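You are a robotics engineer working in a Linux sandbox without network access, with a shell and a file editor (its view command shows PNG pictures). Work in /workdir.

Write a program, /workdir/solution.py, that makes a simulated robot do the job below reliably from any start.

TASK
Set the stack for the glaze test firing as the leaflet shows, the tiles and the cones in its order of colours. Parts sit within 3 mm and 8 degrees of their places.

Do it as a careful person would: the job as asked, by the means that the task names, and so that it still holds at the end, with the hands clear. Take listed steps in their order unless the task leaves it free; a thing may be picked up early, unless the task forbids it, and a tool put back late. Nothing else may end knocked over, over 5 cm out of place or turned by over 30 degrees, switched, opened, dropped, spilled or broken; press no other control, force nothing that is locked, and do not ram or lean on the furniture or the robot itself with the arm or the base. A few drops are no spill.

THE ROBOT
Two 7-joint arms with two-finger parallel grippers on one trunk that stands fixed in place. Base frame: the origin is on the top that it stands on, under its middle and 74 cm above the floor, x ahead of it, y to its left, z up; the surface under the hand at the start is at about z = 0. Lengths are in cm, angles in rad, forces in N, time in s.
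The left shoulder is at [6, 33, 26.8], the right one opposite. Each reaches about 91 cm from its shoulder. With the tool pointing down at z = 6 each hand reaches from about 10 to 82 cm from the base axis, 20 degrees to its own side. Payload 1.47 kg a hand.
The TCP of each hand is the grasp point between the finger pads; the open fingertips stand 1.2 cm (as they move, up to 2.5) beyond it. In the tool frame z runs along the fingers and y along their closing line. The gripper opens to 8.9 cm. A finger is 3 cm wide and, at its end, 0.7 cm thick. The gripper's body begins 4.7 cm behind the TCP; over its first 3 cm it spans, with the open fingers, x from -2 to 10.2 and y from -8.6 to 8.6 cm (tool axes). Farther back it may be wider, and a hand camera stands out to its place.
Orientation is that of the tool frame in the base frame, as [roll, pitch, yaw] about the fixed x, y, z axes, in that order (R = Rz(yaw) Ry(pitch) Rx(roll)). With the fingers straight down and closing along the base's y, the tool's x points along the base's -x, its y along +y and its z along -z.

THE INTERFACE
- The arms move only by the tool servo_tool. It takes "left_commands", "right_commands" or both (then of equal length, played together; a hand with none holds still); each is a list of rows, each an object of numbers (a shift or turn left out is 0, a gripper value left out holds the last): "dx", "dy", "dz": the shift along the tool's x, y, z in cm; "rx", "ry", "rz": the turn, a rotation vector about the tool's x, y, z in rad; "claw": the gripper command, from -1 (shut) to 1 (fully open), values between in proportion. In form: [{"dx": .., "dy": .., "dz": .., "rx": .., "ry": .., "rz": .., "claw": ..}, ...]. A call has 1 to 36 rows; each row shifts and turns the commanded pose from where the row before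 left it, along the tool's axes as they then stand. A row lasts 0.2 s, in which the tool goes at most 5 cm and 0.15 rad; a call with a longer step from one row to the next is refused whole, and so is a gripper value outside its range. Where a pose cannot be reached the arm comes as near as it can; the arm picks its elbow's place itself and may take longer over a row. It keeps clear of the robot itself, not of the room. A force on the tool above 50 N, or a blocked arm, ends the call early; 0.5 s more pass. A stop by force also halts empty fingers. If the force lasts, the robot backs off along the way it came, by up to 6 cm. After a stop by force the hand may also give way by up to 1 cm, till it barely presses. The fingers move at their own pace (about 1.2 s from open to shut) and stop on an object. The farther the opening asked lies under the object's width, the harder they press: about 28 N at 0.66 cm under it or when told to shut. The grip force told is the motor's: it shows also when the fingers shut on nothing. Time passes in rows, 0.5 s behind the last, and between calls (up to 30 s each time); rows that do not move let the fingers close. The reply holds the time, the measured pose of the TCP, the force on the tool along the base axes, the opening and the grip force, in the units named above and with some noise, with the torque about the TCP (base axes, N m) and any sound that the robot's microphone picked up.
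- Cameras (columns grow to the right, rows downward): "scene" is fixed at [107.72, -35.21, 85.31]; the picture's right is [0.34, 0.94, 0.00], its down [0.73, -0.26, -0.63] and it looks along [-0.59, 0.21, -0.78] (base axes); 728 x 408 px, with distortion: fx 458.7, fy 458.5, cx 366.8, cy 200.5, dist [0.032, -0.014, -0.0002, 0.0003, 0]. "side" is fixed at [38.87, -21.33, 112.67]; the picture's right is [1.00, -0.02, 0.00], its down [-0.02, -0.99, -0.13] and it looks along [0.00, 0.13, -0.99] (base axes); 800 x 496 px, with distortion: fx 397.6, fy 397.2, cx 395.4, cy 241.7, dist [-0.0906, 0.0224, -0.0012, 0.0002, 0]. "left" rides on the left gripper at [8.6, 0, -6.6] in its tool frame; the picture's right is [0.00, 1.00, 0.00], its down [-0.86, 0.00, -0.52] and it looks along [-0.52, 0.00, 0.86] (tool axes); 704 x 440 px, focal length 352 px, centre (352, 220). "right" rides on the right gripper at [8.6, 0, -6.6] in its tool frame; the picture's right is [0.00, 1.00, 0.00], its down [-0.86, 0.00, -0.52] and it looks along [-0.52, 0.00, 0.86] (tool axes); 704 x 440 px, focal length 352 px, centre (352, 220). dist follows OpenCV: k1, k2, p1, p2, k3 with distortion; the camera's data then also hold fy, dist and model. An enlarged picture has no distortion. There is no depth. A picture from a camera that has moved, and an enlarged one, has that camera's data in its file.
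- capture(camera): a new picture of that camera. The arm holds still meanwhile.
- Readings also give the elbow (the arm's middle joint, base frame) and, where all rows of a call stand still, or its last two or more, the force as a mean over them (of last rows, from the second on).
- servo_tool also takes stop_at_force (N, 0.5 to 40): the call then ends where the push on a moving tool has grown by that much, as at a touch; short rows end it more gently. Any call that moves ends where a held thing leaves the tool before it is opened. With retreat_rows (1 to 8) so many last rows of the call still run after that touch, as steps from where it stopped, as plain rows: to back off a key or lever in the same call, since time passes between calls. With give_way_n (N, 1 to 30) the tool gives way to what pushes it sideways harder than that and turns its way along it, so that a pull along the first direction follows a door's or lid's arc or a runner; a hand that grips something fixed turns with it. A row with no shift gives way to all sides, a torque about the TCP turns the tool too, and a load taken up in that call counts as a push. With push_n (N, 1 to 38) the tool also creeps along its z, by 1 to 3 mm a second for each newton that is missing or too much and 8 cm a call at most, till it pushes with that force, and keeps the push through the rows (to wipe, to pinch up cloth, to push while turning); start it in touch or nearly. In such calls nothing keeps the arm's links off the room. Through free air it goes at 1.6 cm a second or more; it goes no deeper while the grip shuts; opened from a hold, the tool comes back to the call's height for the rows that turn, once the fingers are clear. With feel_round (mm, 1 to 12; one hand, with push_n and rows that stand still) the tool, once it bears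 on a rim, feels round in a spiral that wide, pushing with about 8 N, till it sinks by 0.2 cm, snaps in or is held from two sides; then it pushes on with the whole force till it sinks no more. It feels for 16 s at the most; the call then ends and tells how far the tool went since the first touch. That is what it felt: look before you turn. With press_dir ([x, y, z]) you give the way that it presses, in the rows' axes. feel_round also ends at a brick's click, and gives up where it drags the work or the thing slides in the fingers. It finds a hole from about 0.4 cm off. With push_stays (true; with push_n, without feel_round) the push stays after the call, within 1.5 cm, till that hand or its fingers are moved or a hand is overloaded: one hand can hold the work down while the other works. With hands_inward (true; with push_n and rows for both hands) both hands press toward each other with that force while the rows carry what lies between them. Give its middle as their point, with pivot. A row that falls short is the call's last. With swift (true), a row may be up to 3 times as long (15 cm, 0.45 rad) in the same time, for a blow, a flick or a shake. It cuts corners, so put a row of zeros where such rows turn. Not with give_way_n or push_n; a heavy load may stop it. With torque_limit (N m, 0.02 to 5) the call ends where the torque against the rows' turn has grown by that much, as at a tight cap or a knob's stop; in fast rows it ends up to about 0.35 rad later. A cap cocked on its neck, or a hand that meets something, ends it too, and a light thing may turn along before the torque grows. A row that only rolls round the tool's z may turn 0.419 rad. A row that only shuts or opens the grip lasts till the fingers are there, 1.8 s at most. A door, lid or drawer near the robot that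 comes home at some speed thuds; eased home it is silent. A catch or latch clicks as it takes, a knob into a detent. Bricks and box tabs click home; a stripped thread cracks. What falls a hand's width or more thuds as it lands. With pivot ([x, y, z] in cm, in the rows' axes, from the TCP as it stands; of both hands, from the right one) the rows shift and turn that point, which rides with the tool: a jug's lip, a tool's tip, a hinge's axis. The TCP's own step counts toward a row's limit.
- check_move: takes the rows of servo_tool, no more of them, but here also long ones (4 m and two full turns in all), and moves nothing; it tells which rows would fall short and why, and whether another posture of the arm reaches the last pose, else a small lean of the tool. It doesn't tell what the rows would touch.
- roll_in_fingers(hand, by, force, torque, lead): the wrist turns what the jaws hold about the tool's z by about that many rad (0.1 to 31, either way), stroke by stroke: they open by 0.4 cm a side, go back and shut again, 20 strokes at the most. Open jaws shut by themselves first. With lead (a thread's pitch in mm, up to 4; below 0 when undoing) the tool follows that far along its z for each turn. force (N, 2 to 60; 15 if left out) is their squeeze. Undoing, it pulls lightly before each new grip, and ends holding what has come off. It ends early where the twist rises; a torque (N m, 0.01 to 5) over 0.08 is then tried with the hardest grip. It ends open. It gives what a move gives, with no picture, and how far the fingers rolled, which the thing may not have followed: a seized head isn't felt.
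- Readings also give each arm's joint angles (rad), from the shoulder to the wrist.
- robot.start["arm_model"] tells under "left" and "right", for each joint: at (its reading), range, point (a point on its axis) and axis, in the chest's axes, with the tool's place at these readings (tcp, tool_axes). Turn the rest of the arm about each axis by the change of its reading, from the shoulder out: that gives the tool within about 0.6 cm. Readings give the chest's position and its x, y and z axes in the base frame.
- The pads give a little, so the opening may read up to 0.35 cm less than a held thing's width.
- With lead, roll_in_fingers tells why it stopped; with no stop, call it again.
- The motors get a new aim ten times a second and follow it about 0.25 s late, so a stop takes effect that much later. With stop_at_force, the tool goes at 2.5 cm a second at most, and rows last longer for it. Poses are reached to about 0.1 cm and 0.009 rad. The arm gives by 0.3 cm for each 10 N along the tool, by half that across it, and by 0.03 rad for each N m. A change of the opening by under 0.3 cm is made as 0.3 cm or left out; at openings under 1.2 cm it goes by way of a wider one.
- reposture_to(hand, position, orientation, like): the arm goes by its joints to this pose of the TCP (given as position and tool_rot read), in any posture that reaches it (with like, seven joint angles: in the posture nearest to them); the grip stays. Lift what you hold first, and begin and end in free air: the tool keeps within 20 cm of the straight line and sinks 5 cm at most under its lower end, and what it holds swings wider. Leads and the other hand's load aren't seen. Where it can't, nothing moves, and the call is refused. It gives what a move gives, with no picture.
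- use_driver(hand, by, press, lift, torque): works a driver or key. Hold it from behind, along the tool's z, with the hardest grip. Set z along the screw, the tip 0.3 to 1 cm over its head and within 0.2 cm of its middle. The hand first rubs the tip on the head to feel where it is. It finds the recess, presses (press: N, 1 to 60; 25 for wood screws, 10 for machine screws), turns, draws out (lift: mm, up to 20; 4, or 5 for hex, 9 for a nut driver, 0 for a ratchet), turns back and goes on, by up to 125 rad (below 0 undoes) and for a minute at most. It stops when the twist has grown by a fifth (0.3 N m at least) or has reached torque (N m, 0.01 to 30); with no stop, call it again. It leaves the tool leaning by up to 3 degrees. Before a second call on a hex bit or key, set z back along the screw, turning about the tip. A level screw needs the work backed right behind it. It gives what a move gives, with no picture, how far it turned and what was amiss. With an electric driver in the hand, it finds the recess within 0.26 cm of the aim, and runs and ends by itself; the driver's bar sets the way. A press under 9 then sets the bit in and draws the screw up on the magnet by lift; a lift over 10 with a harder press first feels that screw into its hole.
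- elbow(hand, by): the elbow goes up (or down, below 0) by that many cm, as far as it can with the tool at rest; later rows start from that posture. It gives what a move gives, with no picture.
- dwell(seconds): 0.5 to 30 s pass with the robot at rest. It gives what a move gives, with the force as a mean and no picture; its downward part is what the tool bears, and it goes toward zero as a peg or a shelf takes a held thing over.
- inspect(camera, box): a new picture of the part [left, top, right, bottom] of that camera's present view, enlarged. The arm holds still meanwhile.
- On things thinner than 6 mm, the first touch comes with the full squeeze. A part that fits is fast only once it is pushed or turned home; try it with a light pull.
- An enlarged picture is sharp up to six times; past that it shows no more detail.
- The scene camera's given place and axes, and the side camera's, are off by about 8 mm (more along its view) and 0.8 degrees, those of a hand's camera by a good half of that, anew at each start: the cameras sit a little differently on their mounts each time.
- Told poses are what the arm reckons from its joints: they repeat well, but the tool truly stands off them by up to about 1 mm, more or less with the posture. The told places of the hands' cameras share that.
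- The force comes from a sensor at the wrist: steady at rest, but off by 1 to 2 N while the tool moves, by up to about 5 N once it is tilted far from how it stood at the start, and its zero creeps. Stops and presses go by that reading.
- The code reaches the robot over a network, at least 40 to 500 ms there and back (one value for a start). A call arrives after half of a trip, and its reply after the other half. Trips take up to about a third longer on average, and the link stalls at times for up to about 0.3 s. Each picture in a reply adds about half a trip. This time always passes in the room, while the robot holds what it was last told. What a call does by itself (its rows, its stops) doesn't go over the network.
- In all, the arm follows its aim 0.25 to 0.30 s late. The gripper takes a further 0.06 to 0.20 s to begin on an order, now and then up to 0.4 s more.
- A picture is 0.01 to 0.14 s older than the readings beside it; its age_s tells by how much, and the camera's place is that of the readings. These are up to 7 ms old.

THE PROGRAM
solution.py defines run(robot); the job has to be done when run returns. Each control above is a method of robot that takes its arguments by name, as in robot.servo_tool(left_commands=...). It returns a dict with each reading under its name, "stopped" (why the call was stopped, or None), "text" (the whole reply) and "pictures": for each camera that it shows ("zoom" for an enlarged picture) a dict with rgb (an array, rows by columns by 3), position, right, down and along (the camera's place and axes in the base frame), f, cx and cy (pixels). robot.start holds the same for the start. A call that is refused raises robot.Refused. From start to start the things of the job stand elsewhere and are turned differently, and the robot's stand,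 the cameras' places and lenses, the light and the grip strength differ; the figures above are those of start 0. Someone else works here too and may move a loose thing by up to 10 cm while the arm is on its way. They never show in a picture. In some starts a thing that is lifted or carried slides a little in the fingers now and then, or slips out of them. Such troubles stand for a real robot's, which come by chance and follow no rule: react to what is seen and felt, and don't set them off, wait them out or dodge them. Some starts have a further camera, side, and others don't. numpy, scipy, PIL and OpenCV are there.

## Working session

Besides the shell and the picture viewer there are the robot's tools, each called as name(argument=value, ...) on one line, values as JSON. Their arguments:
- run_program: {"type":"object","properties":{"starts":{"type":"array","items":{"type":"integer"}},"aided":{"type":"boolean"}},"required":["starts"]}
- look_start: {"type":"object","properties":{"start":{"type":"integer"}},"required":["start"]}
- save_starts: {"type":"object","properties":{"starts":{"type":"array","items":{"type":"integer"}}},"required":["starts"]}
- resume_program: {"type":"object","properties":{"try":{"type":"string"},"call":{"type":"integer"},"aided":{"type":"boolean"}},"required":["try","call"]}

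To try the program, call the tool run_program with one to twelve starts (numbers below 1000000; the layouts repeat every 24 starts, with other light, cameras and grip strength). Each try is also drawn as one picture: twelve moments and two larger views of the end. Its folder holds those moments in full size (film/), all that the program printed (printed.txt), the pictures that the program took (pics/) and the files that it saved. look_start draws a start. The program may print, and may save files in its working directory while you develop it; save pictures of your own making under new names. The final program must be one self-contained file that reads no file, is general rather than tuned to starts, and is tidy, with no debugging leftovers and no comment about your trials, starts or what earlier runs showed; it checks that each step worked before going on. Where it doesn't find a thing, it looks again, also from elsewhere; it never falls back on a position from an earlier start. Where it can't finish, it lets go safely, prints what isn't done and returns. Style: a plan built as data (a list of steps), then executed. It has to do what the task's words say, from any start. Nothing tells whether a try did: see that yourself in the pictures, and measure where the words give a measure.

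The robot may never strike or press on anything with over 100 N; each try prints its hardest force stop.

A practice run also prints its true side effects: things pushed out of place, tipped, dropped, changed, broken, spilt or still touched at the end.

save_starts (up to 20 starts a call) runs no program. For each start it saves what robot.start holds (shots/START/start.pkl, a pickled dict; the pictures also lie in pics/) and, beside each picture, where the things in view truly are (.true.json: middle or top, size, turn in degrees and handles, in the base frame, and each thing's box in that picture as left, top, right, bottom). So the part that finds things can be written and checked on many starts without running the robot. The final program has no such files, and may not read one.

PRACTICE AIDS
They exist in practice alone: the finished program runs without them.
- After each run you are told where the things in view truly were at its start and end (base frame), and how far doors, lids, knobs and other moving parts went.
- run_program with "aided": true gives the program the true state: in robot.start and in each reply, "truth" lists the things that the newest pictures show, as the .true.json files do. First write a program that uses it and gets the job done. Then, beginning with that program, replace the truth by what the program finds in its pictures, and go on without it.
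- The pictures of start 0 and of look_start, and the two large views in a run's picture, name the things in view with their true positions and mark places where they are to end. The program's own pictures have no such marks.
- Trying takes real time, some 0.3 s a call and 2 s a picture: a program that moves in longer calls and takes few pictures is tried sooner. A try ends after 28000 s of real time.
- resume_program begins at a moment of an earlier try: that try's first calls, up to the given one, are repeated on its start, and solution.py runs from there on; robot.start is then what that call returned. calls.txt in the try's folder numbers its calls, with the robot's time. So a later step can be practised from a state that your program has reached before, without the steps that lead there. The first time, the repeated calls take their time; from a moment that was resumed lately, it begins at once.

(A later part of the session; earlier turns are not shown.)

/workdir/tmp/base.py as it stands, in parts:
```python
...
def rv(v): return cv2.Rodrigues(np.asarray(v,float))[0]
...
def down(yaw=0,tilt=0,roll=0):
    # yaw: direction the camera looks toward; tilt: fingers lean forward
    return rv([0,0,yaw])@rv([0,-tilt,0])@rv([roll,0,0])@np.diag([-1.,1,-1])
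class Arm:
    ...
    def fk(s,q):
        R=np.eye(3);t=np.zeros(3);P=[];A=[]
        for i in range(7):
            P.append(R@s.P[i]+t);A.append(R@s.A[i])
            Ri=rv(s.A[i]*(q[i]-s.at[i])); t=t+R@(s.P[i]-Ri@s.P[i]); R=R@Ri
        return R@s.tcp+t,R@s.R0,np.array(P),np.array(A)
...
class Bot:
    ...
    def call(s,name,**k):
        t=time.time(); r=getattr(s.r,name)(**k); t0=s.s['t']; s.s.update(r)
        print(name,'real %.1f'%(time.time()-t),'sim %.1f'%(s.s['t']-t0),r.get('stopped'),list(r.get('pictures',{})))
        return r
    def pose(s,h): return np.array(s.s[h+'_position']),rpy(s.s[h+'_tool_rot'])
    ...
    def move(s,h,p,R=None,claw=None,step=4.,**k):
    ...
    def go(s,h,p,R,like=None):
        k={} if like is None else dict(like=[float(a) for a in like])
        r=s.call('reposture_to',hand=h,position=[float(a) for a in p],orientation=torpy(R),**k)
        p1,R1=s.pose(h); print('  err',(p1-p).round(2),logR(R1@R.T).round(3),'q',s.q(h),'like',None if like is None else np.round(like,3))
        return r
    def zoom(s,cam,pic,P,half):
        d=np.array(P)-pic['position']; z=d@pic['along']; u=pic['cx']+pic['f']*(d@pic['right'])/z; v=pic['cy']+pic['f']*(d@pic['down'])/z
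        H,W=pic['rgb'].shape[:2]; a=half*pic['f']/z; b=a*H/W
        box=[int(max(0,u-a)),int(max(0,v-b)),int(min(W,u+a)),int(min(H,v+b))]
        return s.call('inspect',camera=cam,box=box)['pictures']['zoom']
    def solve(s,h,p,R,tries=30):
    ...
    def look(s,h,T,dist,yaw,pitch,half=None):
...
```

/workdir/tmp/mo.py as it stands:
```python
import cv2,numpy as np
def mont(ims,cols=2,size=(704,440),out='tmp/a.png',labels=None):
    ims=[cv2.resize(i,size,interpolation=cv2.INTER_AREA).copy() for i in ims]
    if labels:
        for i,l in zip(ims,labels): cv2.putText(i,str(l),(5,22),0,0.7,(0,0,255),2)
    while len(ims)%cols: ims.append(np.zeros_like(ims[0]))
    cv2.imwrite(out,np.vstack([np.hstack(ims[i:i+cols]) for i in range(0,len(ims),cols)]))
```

View /workdir/tmp/a.png

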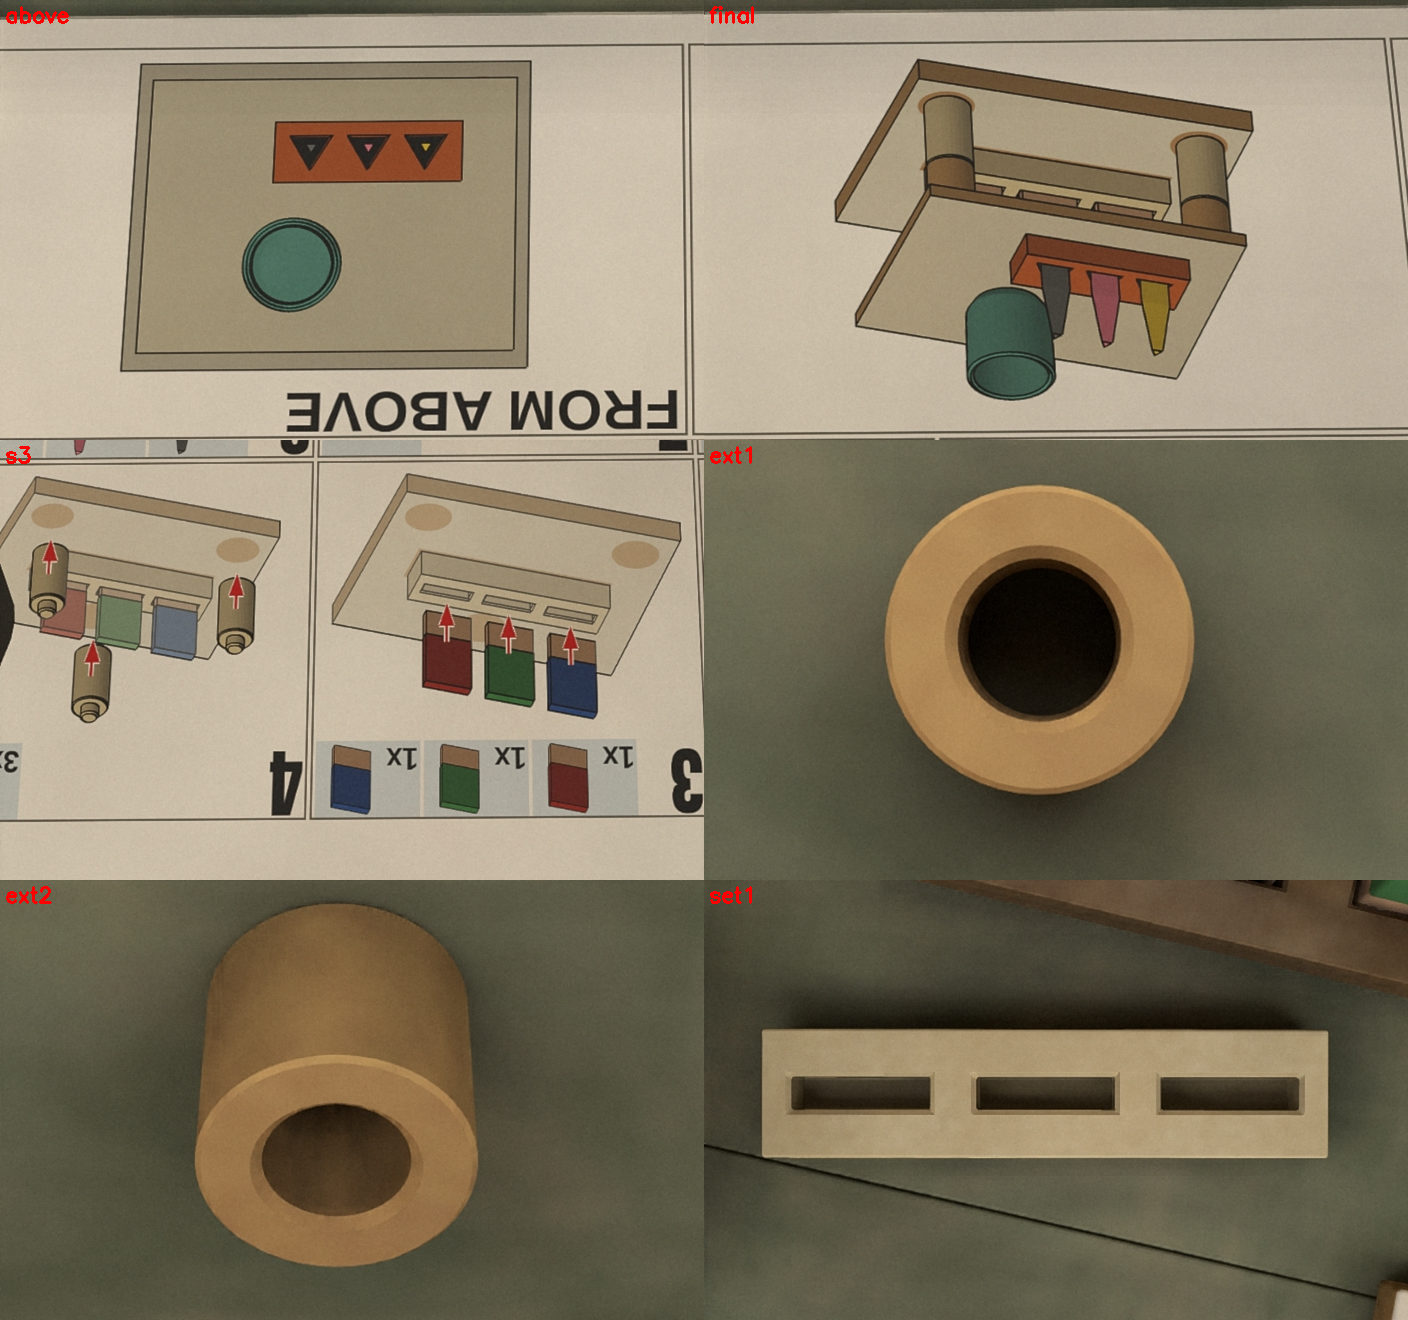

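View /workdir/tmp/b.png

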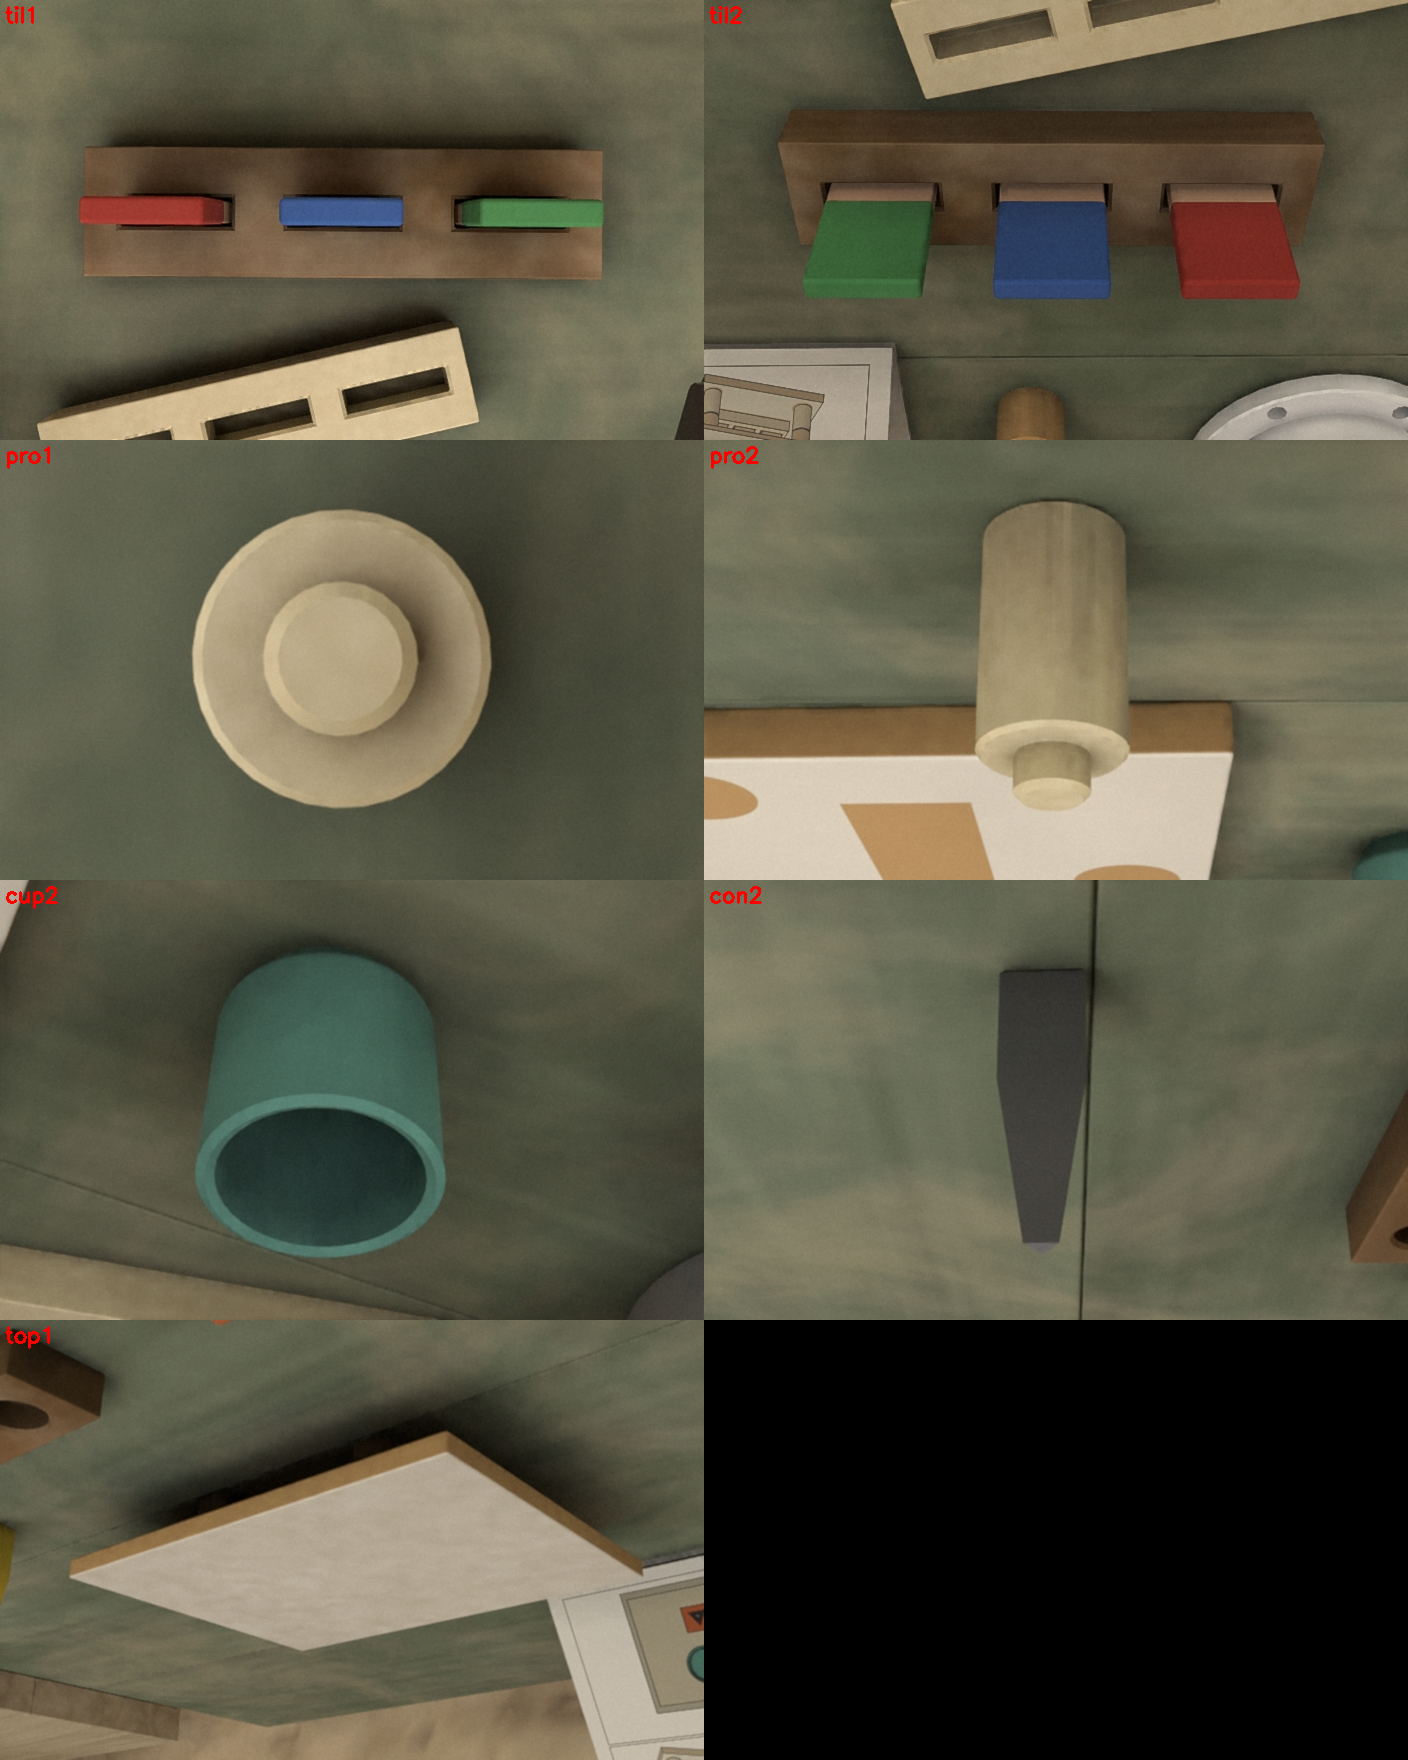

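View /workdir/runs/006_start0/film.png

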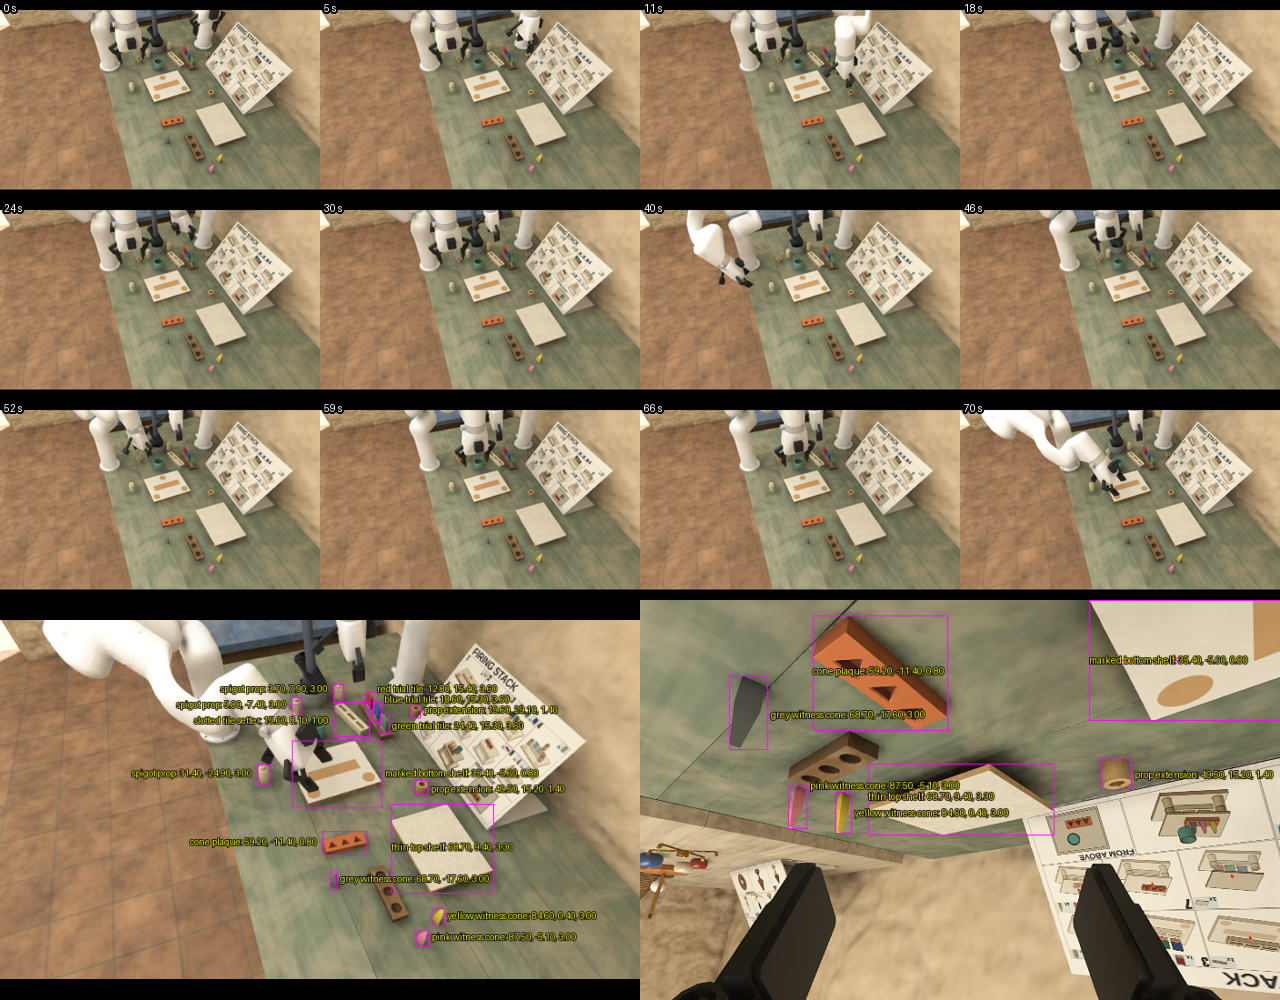

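```bash
cd /workdir && cat > tmp/m1.py <<'E'
import sys;sys.path.insert(0,'tmp')
from base import *
O=pickle.load(open('runs/006_start0/O.pkl','rb'))
st=pickle.load(open('shots/0/start.pkl','rb'))
a=Arm(st,'left'); print('blocked cfg joints',a.fk([1.951,-0.571,-0.703,2.36,-0.382,1.398,-0.269])[2].round(1).tolist())
im=O['above']['rgb']; g=cv2.cvtColor(im,cv2.COLOR_RGB2GRAY).astype(np.float32)
from scipy.ndimage import map_coordinates
def line(p,q):
    p=np.array(p,float);q=np.array(q,float);d=(q-p)/np.linalg.norm(q-p);n=np.array([-d[1],d[0]]);P=[]
    for t in np.linspace(.1,.9,40):
        c=p+(q-p)*t;s=np.linspace(-3,3,61);v=map_coordinates(g,[c[1]+n[1]*s,c[0]+n[0]*s],order=3)
        P.append(c+n*s[np.argmin(v)])
    P=np.array(P);m=P.mean(0);nn=np.linalg.svd(P-m)[2][1];return np.r_[nn,-nn@m]
def quad(c):
    L=[line(c[i],c[(i+1)%4]) for i in range(4)];X=[np.cross(L[i-1],L[i]) for i in range(4)];return np.array([x[:2]/x[2] for x in X])
bot=quad([(142,64),(531,61),(527,367),(121,371)]);top=quad([(153,80),(517,77),(513,350),(136,353)]);pl=quad([(276,122),(463,121),(462,181),(273,183)])
# picture is upside down: top row of the picture = front (y-), left = +x
H=cv2.getPerspectiveTransform(bot.astype('f4'),np.float32([(11,-9),(-11,-9),(-11,9),(11,9)]))
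f=lambda p:cv2.perspectiveTransform(np.float64(p)[None],H)[0]
print('top',f(top).round(2).tolist());print('plaque',f(pl).round(2).tolist(),f(pl).mean(0))
S=np.array([[40,0,480],[0,-40,400],[0,0,1.]]);w=cv2.warpPerspective(im,S@H,(960,800),flags=cv2.INTER_CUBIC)
m=((w[...,1].astype(int)-w[...,0])>-1).astype(np.uint8);m[:60]=0;m[-60:]=0
m=cv2.morphologyEx(m,cv2.MORPH_CLOSE,np.ones((9,9)));c=max(cv2.findContours(m,0,1)[0],key=len);e=cv2.fitEllipse(c);print('cup',(e[0][0]-480)/40,(400-e[0][1])/40,np.array(e[1])/40)
cv2.imwrite('tmp/a.png',w[...,::-1])
def rect(k,z,px):
    p=O[k];out=[]
    for u,v in px:
        d=p['along']+p['right']*(u-p['cx'])/p['f']+p['down']*(v-p['cy'])/p['f'];out.append(p['position']+d*(z-p['position'][2])/d[2])
    return np.array(out)
def D(k,z,a,b): r=rect(k,z,[a,b]);return round(float(np.linalg.norm(r[0]-r[1])),3)
print('ext od',D('ext1',2.75,(181,200),(490,200)),'chamf',D('ext1',2.8,(241,200),(430,200)),'bore',D('ext1',2.68,(255,200),(416,200)))
print('prop od',D('pro1',4.95,(193,219),(491,219)),'spig',D('pro1',5.8,(263,219),(417,219)),'top',D('pro1',5.9,(278,219),(402,219)))
print('setter',D('set1',2,(59,213),(624,213)),D('set1',2,(340,150),(340,277)),'slot',D('set1',1.9,(272,213),(411,213)),D('set1',1.9,(340,197),(340,230)),'chamf',D('set1',2,(268,213),(416,213)),D('set1',2,(340,192),(340,235)),'pitch',D('set1',2,(83,213),(453,213))/2)
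print('rack',D('til1',1.9,(85,150),(602,152)),D('til1',1.9,(85,148),(85,276)),rect('til1',1.9,[(85,148),(602,279)]).mean(0))
E
python3 tmp/m1.py
```

```text
blocked cfg joints [[6.0, 33.0, 26.8], [6.0, 33.0, 26.8], [11.9, 47.7, 51.5], [13.8, 43.3, 53.6], [20.7, 9.1, 50.0], [20.7, 9.1, 50.0], [21.5, 3.0, 39.3]]
top [[10.26, -8.03], [-10.26, -8.02], [-10.26, 8.02], [10.26, 8.02]]
plaque [[3.24, -5.41], [-7.24, -5.41], [-7.23, -1.82], [3.24, -1.82]] [-1.99675871 -3.61363916]
cup 2.014581298828125 2.9927139282226562 [5.40098724 5.43090286]
ext od 3.07 chamf 1.874 bore 1.604
prop od 2.97 spig 1.483 top 1.189
setter 15.269 3.433 slot 3.77 0.895 chamf 4.0 1.162 pitch 4.9965
rack 18.34 4.542 [18.27616756 15.58091035  1.9       ]
```

View /workdir/tmp/a.png

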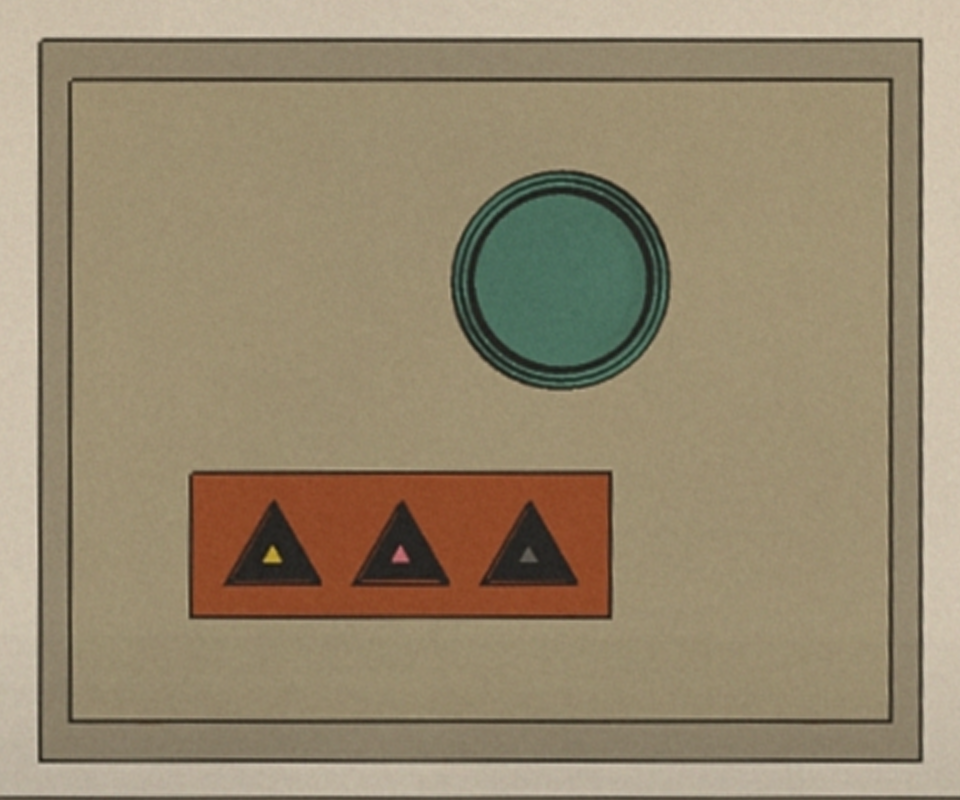

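```bash
cd /workdir
cat > tmp/p.py <<'E'
def run(robot):
    print('T0',time.time())
    b=Bot(robot); O={}
    if robot.start['left_position'][1]<20:
        for i in range(4): b.call('dwell',seconds=5)
        print('T1',time.time()); return
    b.move('left',[35,25,35.],down(0))
    b.go('right',[35,-20,30.],down(np.pi/2))
    for nm,R in (('a',down(np.pi/2)),('b',down(0))):
        b.move('right',[35,-20,30.],R)
        if nm=='a': b.look('left',[35,-20,38],45,-np.pi/2,1.57)
        for c in (1,0,-0.8):
            b.call('servo_tool',right_commands=[dict(claw=c)]); b.call('dwell',seconds=.5)
            O[nm+str(c)]=b.call('capture',camera='left')['pictures']['left']; O[nm+str(c)]['tool']=b.pose('right')+(b.s['right_width'],)
            if nm=='b' and c==1: break
    O['rest1']=b.look('left',[37,-27.3,2],30,-np.pi/2,1.45,13)
    b.go('left',[30,10,25.],down(-np.pi/2))
    O['rest2']=b.look('left',[37,-27.3,2],33,-np.pi/2+0.6,1.47,15)
    yaw=np.radians(-94); ax=np.array([np.cos(yaw),np.sin(yaw),0]); c=np.array([37,-27.3,0]); e=c+ax*10.25+[0,0,2.8]
    def T(th): return down(yaw+np.pi/2,0,np.pi/2-th)
    th=np.radians(40); R=T(th); w=4.2
    p=e+R[:,1]*(w/2-.3)*np.sign(R[2,1])+R[:,2]*0.4
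    b.call('servo_tool',right_commands=[dict(claw=w/8.9*2-1)])
    pre=p-R[:,2]*8; b.go('right',pre+[0,0,8],R,b.solve('right',pre+[0,0,8],R)); b.move('right',pre,R)
    def rep(n):
        b.call('dwell',seconds=.5); print(n,b.s['right_width'],b.s['right_finger_force'],b.s['right_contact_force'],b.s['right_wrist_torque'],b.s['right_position'])
        r=b.call('capture',camera='left'); O[n]=b.zoom('left',r['pictures']['left'],[37,-30,5],16)
        print([(t['centre'],t['yaw'],t['tilt']) for t in r['truth'] if 'top' in t['name']])
    rep('pre')
    b.move('right',p,R,step=1.5,stop_at_force=8); rep('in')
    b.call('servo_tool',right_commands=[dict(claw=-1)]); rep('shut')
    piv=c-ax*6.5+[0,0,2.8]; side=np.cross([0,0,1],ax); 
    for k in range(1,5):
        al=np.radians(4*k); t=th+(np.radians(14)-th)*k/4
        e2=piv+(ax*np.cos(al)+np.array([0,0,np.sin(al)]))*16.75; R=T(t); gap=(0.9+2.7*np.sin(max(t-al,0)))/np.cos(t-al)
        p=e2+R[:,1]*gap/2*np.sign(R[2,1])+R[:,2]*0.4
        b.move('right',p,R,step=.5)
        if k%2==0: rep('arc%d'%k)
    b.move('right',p+[0,0,6],R,step=1); rep('up')
    b.move('right',p+[0,0,6],T(0),step=1); rep('level')
    b.call('dwell',seconds=8); rep('later')
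    pickle.dump(O,open('O.pkl','wb')); print('T1',time.time())
E
cat tmp/base.py tmp/p.py > solution.py
```

```text
(no output)
```

run_program(starts=[2,6], aided=true)

```text
start 2: the program ran to its end; ended at 107 s after 64 calls; force stops 0; side effects: ks top is still touched; picture: runs/007_start2/film.png
truly, at the start (base frame, cm): marked bottom shelf middle [26.9, 2.2, 0.8], turned -6.0 degrees; spigot prop middle [13.6, 22.5, 3.0], turned -160.0 degrees; prop extension middle [43.6, -4.2, 1.4], turned 50.0 degrees; spigot prop middle [53.4, 39.5, 3.0], turned -112.0 degrees; prop extension middle [13.7, 42.6, 1.4], turned -83.0 degrees; spigot prop middle [35.2, 36.0, 3.0], turned 149.0 degrees; prop extension middle [9.1, 12.8, 1.4], turned 74.0 degrees; slotted tile setter middle [35.1, 23.0, 1.0], turned -87.0 degrees; blue trial tile middle [43.5, 21.3, 3.6], turned -88.0 degrees; green trial tile middle [43.7, 15.5, 3.6], turned -88.0 degrees; red trial tile middle [43.3, 27.1, 3.6], turned -88.0 degrees; thin top shelf middle [37.0, -27.3, 3.3], turned -94.0 degrees; cone plaque middle [20.8, -15.0, 0.8], turned -47.0 degrees; yellow witness cone middle [6.6, -21.8, 3.0], turned -157.0 degrees; pink witness cone middle [29.9, -44.4, 3.0], turned -29.0 degrees; grey witness cone middle [17.0, -35.6, 3.0], turned 90.0 degrees
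truly, at the end (base frame, cm): marked bottom shelf middle [26.9, 2.2, 0.8], turned -6.0 degrees; spigot prop middle [13.6, 22.5, 3.0], turned -160.0 degrees; prop extension middle [43.6, -4.2, 1.4], turned 50.0 degrees; spigot prop middle [53.4, 39.5, 3.0], turned -112.0 degrees; prop extension middle [13.7, 42.6, 1.4], turned -83.0 degrees; spigot prop middle [35.2, 36.0, 3.0], turned 149.0 degrees; prop extension middle [9.1, 12.8, 1.4], turned 74.0 degrees; slotted tile setter middle [35.1, 23.0, 1.0], turned -87.0 degrees; blue trial tile middle [43.5, 21.3, 3.6], turned -88.0 degrees; green trial tile middle [43.7, 15.5, 3.6], turned -88.0 degrees; red trial tile middle [43.3, 27.1, 3.6], turned -88.0 degrees; thin top shelf middle [36.9, -26.6, 13.5], turned -94.0 degrees; cone plaque middle [20.8, -15.0, 0.8], turned -47.0 degrees; yellow witness cone middle [6.6, -21.8, 3.0], turned -157.0 degrees; pink witness cone middle [29.9, -44.4, 3.0], turned -29.0 degrees; grey witness cone middle [17.0, -35.6, 3.0], turned 90.0 degrees
1 -0.007 -0.002] q [-1.347  0.304  0.757  2.56   0.681  0.953  2.073]
dwell real 2.0 sim 1.4 None []
in 4.16 0.0 [0.2, 0.1, -0.1] [-0.01, 0.05, 0.05] [36.35, -36.08, 3.96]
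capture real 1.4 sim 0.0 None ['left']
inspect real 1.4 sim 0.0 None ['zoom']
[([37.0, -27.3, 3.3], -94.0, 0)]
servo_tool real 2.6 sim 3.1 None []
dwell real 2.0 sim 1.4 None []
shut 3.17 28.4 [0.7, -1.1, 3.6] [0.75, 0.0, -0.06] [36.46, -36.14, 4.06]
capture real 2.4 sim 0.0 None ['left']
inspect real 1.9 sim 0.0 None ['zoom']
[([37.0, -27.2, 3.3], -94.0, 1)]
servo_tool real 2.6 sim 2.9 None []
  err [-0.11  0.09  0.01] [ 0.    -0.004 -0.003] q [-1.374  0.372  0.723  2.508  0.656  1.054  2.058]
servo_tool real 2.5 sim 1.4 None []
  err [-0.02  0.12 -0.05] [-0.005  0.     0.003] q [-1.414  0.45   0.717  2.452  0.621  1.145  2.063]
dwell real 2.6 sim 1.5 None []
arc2 1.79 27.6 [-0.1, 1.9, 2.3] [0.67, 0.0, 0.08] [36.34, -36.49, 5.72]
capture real 2.4 sim 0.0 None ['left']
inspect real 2.3 sim 0.0 None ['zoom']
[([36.9, -27.0, 4.0], -94.0, 8)]
servo_tool real 3.3 sim 3.0 None []
  err [ 0.03  0.04 -0.01] [-0.005  0.002  0.003] q [-1.426  0.52   0.693  2.4    0.613  1.237  2.058]
servo_tool real 3.0 sim 1.6 None []
  err [ 0.12 -0.2  -0.18] [-0.029  0.006 -0.004] q [-1.436  0.572  0.677  2.365  0.616  1.307  2.053]
dwell real 2.4 sim 1.5 None []
arc4 0.88 27.8 [0.0, 0.1, -5.0] [-0.52, 0.09, 0.05] [36.46, -36.49, 7.63]
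capture real 2.5 sim 0.0 None ['left']
inspect real 2.0 sim 0.0 None ['zoom']
[([37.0, -27.0, 4.8], -94.0, 16)]
servo_tool real 4.8 sim 3.8 None []
  err [-0.08 -0.03  0.12] [ 0.01  -0.001 -0.002] q [-1.522  0.401  0.759  2.386  0.691  1.484  2.086]
dwell real 2.6 sim 1.5 None []
up 0.91 28.1 [0.2, 0.0, -5.2] [-0.49, 0.09, 0.08] [36.3, -36.41, 13.86]
capture real 2.3 sim 0.0 None ['left']
inspect real 2.1 sim 0.0 None ['zoom']
[([36.9, -26.9, 11.4], -94.0, 14)]
servo_tool real 2.7 sim 3.0 None []
  err [-0.05 -0.04 -0.1 ] [ 0.001 -0.007 -0.002] q [-1.511  0.635  0.702  2.304  0.663  1.567  2.068]
dwell real 2.5 sim 1.4 None []
level 0.91 27.4 [0.1, 0.0, -5.1] [-0.52, 0.08, 0.07] [36.31, -36.4, 13.68]
capture real 1.8 sim 0.0 None ['left']
inspect real 2.0 sim 0.0 None ['zoom']
[([36.9, -26.6, 13.6], -94.0, 1)]
dwell real 12.7 sim 10.4 None []
dwell real 2.8 sim 1.5 None []
later 0.91 27.8 [0.2, 0.0, -5.1] [-0.52, 0.08, 0.08] [36.31, -36.4, 13.68]
capture real 1.5 sim 0.0 None ['left']
inspect real 1.7 sim 0.0 None ['zoom']
[([36.9, -26.6, 13.5], -94.0, 1)]
T1 1798258101.4744594

start 6: the program ran to its end; ended at 23 s after 4 calls; force stops 0; side effects: none; picture: runs/007_start6/film.png
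truly, at the start (base frame, cm): marked bottom shelf middle [32.1, -0.6, 0.8], turned -89.0 degrees; spigot prop middle [45.2, 7.0, 3.0], turned -172.0 degrees; prop extension middle [33.5, 37.2, 1.4], turned -53.0 degrees; spigot prop middle [55.8, 23.8, 3.0], turned -97.0 degrees; prop extension middle [6.5, 23.4, 1.4], turned 137.0 degrees; spigot prop middle [12.4, 4.3, 3.0], turned 55.0 degrees; prop extension middle [20.2, 32.4, 1.4], turned 177.0 degrees; slotted tile setter middle [27.9, 25.8, 1.0], turned -85.0 degrees; blue trial tile middle [43.9, 24.1, 3.6], turned -89.0 degrees; green trial tile middle [44.0, 18.3, 3.6], turned -89.0 degrees; red trial tile middle [43.8, 29.9, 3.6], turned -89.0 degrees; thin top shelf middle [36.1, -29.6, 3.3], turned -93.0 degrees; cone plaque middle [21.1, -20.6, 0.8], turned -118.0 degrees; yellow witness cone middle [12.1, -3.3, 3.0], turned 176.0 degrees; pink witness cone middle [18.3, 3.3, 3.0], turned 135.0 degrees; grey witness cone middle [33.3, -48.3, 3.0], turned 111.0 degrees
truly, at the end (base frame, cm): marked bottom shelf middle [32.1, -0.6, 0.8], turned -89.0 degrees; spigot prop middle [45.2, 7.0, 3.0], turned -172.0 degrees; prop extension middle [33.5, 37.2, 1.4], turned -53.0 degrees; spigot prop middle [55.8, 23.8, 3.0], turned -97.0 degrees; prop extension middle [6.5, 23.4, 1.4], turned 137.0 degrees; spigot prop middle [12.4, 4.3, 3.0], turned 55.0 degrees; prop extension middle [20.2, 32.4, 1.4], turned 177.0 degrees; slotted tile setter middle [27.9, 25.8, 1.0], turned -85.0 degrees; blue trial tile middle [43.9, 24.1, 3.6], turned -89.0 degrees; green trial tile middle [44.0, 18.3, 3.6], turned -89.0 degrees; red trial tile middle [43.8, 29.9, 3.6], turned -89.0 degrees; thin top shelf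 middle [36.1, -29.6, 3.3], turned -93.0 degrees; cone plaque middle [21.1, -20.6, 0.8], turned -118.0 degrees; yellow witness cone middle [12.1, -3.3, 3.0], turned 176.0 degrees; pink witness cone middle [18.3, 3.3, 3.0], turned 135.0 degrees; grey witness cone middle [33.3, -48.3, 3.0], turned 111.0 degrees
T0 1798257934.597014
dwell real 4.6 sim 5.7 None []
dwell real 6.1 sim 5.8 None []
dwell real 5.2 sim 5.7 None []
dwell real 5.1 sim 5.8 None []
T1 1798257955.6255052
```

```bash
cd /workdir && head -1 runs/007_start2/printed.txt; python3 -c "
import sys;sys.path.insert(0,'tmp')
from mo import *
import pickle
O=pickle.load(open('runs/007_start2/O.pkl','rb'))
K=[k for k in O if O[k] is not None]
print(K)
K1=['a1','a-0.8','b1','rest1','rest2','shut','arc4','level']
mont([(255*(O[k]['rgb'][...,::-1]/255.)**.6).astype('u1') for k in K1],2,labels=K1)
"
```

```text
T0 1798257934.5125096
['a1', 'a0', 'a-0.8', 'b1', 'rest1', 'rest2', 'pre', 'in', 'shut', 'arc2', 'arc4', 'up', 'level', 'later']
```

View /workdir/tmp/a.png

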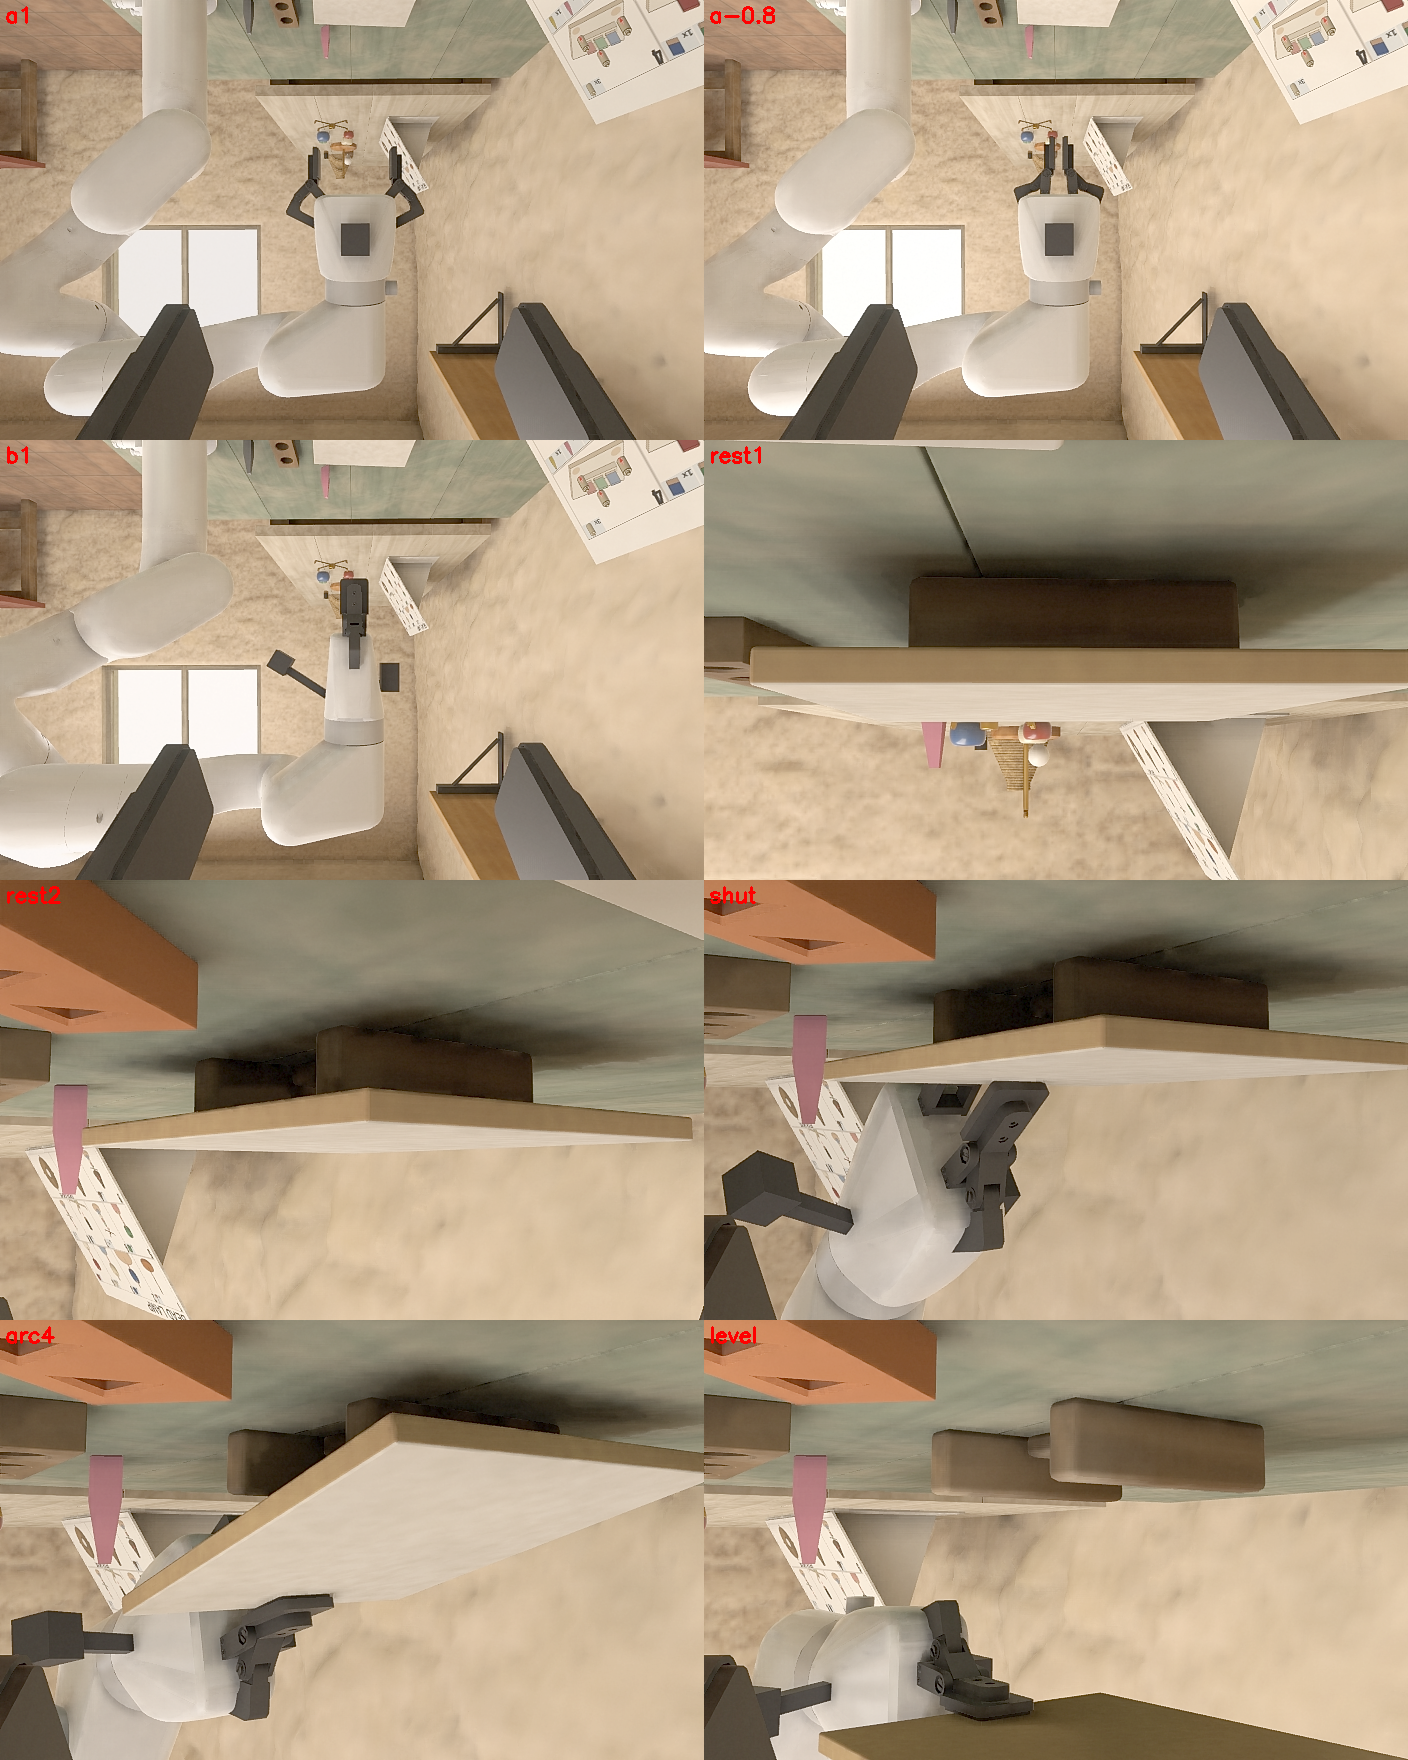

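```bash
cd /workdir && cat > tmp/m2.py <<'E'
import sys;sys.path.insert(0,'tmp')
from base import *
from mo import *
O=pickle.load(open('runs/007_start2/O.pkl','rb'))
def proj(p,P):
    d=P-p['position'];z=d@p['along'];return p['cx']+p['f']*(d@p['right'])/z,p['cy']+p['f']*(d@p['down'])/z
ims=[]
for k,ax in(('a1',1),('a0',1),('a-0.8',1),('b1',0)):
    p=O[k];t,R,w=p['tool'];print(k,w);S=18
    a,z=np.meshgrid(np.arange(-13*S,13*S)/S,np.arange(-33*S,5*S)/S)
    P=t+a[...,None]*R[:,ax]+z[...,None]*R[:,2];u,v=proj(p,P)
    im=cv2.remap((255*(p['rgb'][...,::-1]/255.)**.6).astype('u1'),u.astype('f4'),v.astype('f4'),cv2.INTER_CUBIC)
    for i in range(-12,13,2):
        im[:,(i+13)*S]=im[:,(i+13)*S]*.6+(np.array([100,0,0]) if i else np.array([0,0,100]));cv2.putText(im,str(i),((i+13)*S-8,12),0,.4,(0,0,255))
    for i in range(-32,5,2):
        im[(i+33)*S]=im[(i+33)*S]*.6+(np.array([100,0,0]) if i else np.array([0,0,100]));cv2.putText(im,str(i),(0,(i+33)*S),0,.4,(0,0,255))
    ims.append(im)
cv2.imwrite('tmp/a.png',np.hstack(ims))
def ray(p,u,v,z=0):
    d=p['along']+p['right']*(u-p['cx'])/p['f']+p['down']*(v-p['cy'])/p['f'];return p['position']+d*(z-p['position'][2])/d[2]
yaw=np.radians(-94);Rz=rv([0,0,yaw]);c=np.array([37,-27.3,0])
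p=O['level']
for px in[(1263-704,1426-1320),(1085-704,1398-1320),(1051-704,1403-1320),(945-704,1429-1320),(932-704,1433-1320)]: print(((ray(p,*px)-c)@Rz).round(1))
p=O['rest1']
for px in[(910-704,577-440),(1238-704,582-440)]: print(((ray(p,*px)-c)@Rz).round(1))
p=O['a1']
for px in[(240,78),(415,78),(500,82)]: print('table edge',ray(p,*px).round(1))
E
python3 tmp/m2.py
```

```text
a1 8.88
a0 4.45
a-0.8 0.88
b1 8.88
[-4.6  5.9  0. ]
[-4.6 -3.9  0. ]
[-3.1 -4.3  0. ]
[ 4.9 -4.4  0. ]
[ 6.4 -4.3  0. ]
[-4.9 -4.9 -0. ]
[-4.8  5.4  0. ]
table edge [  5.3 -68.4   0. ]
table edge [ 51.8 -68.4   0. ]
table edge [ 75.5 -71.1   0. ]
```

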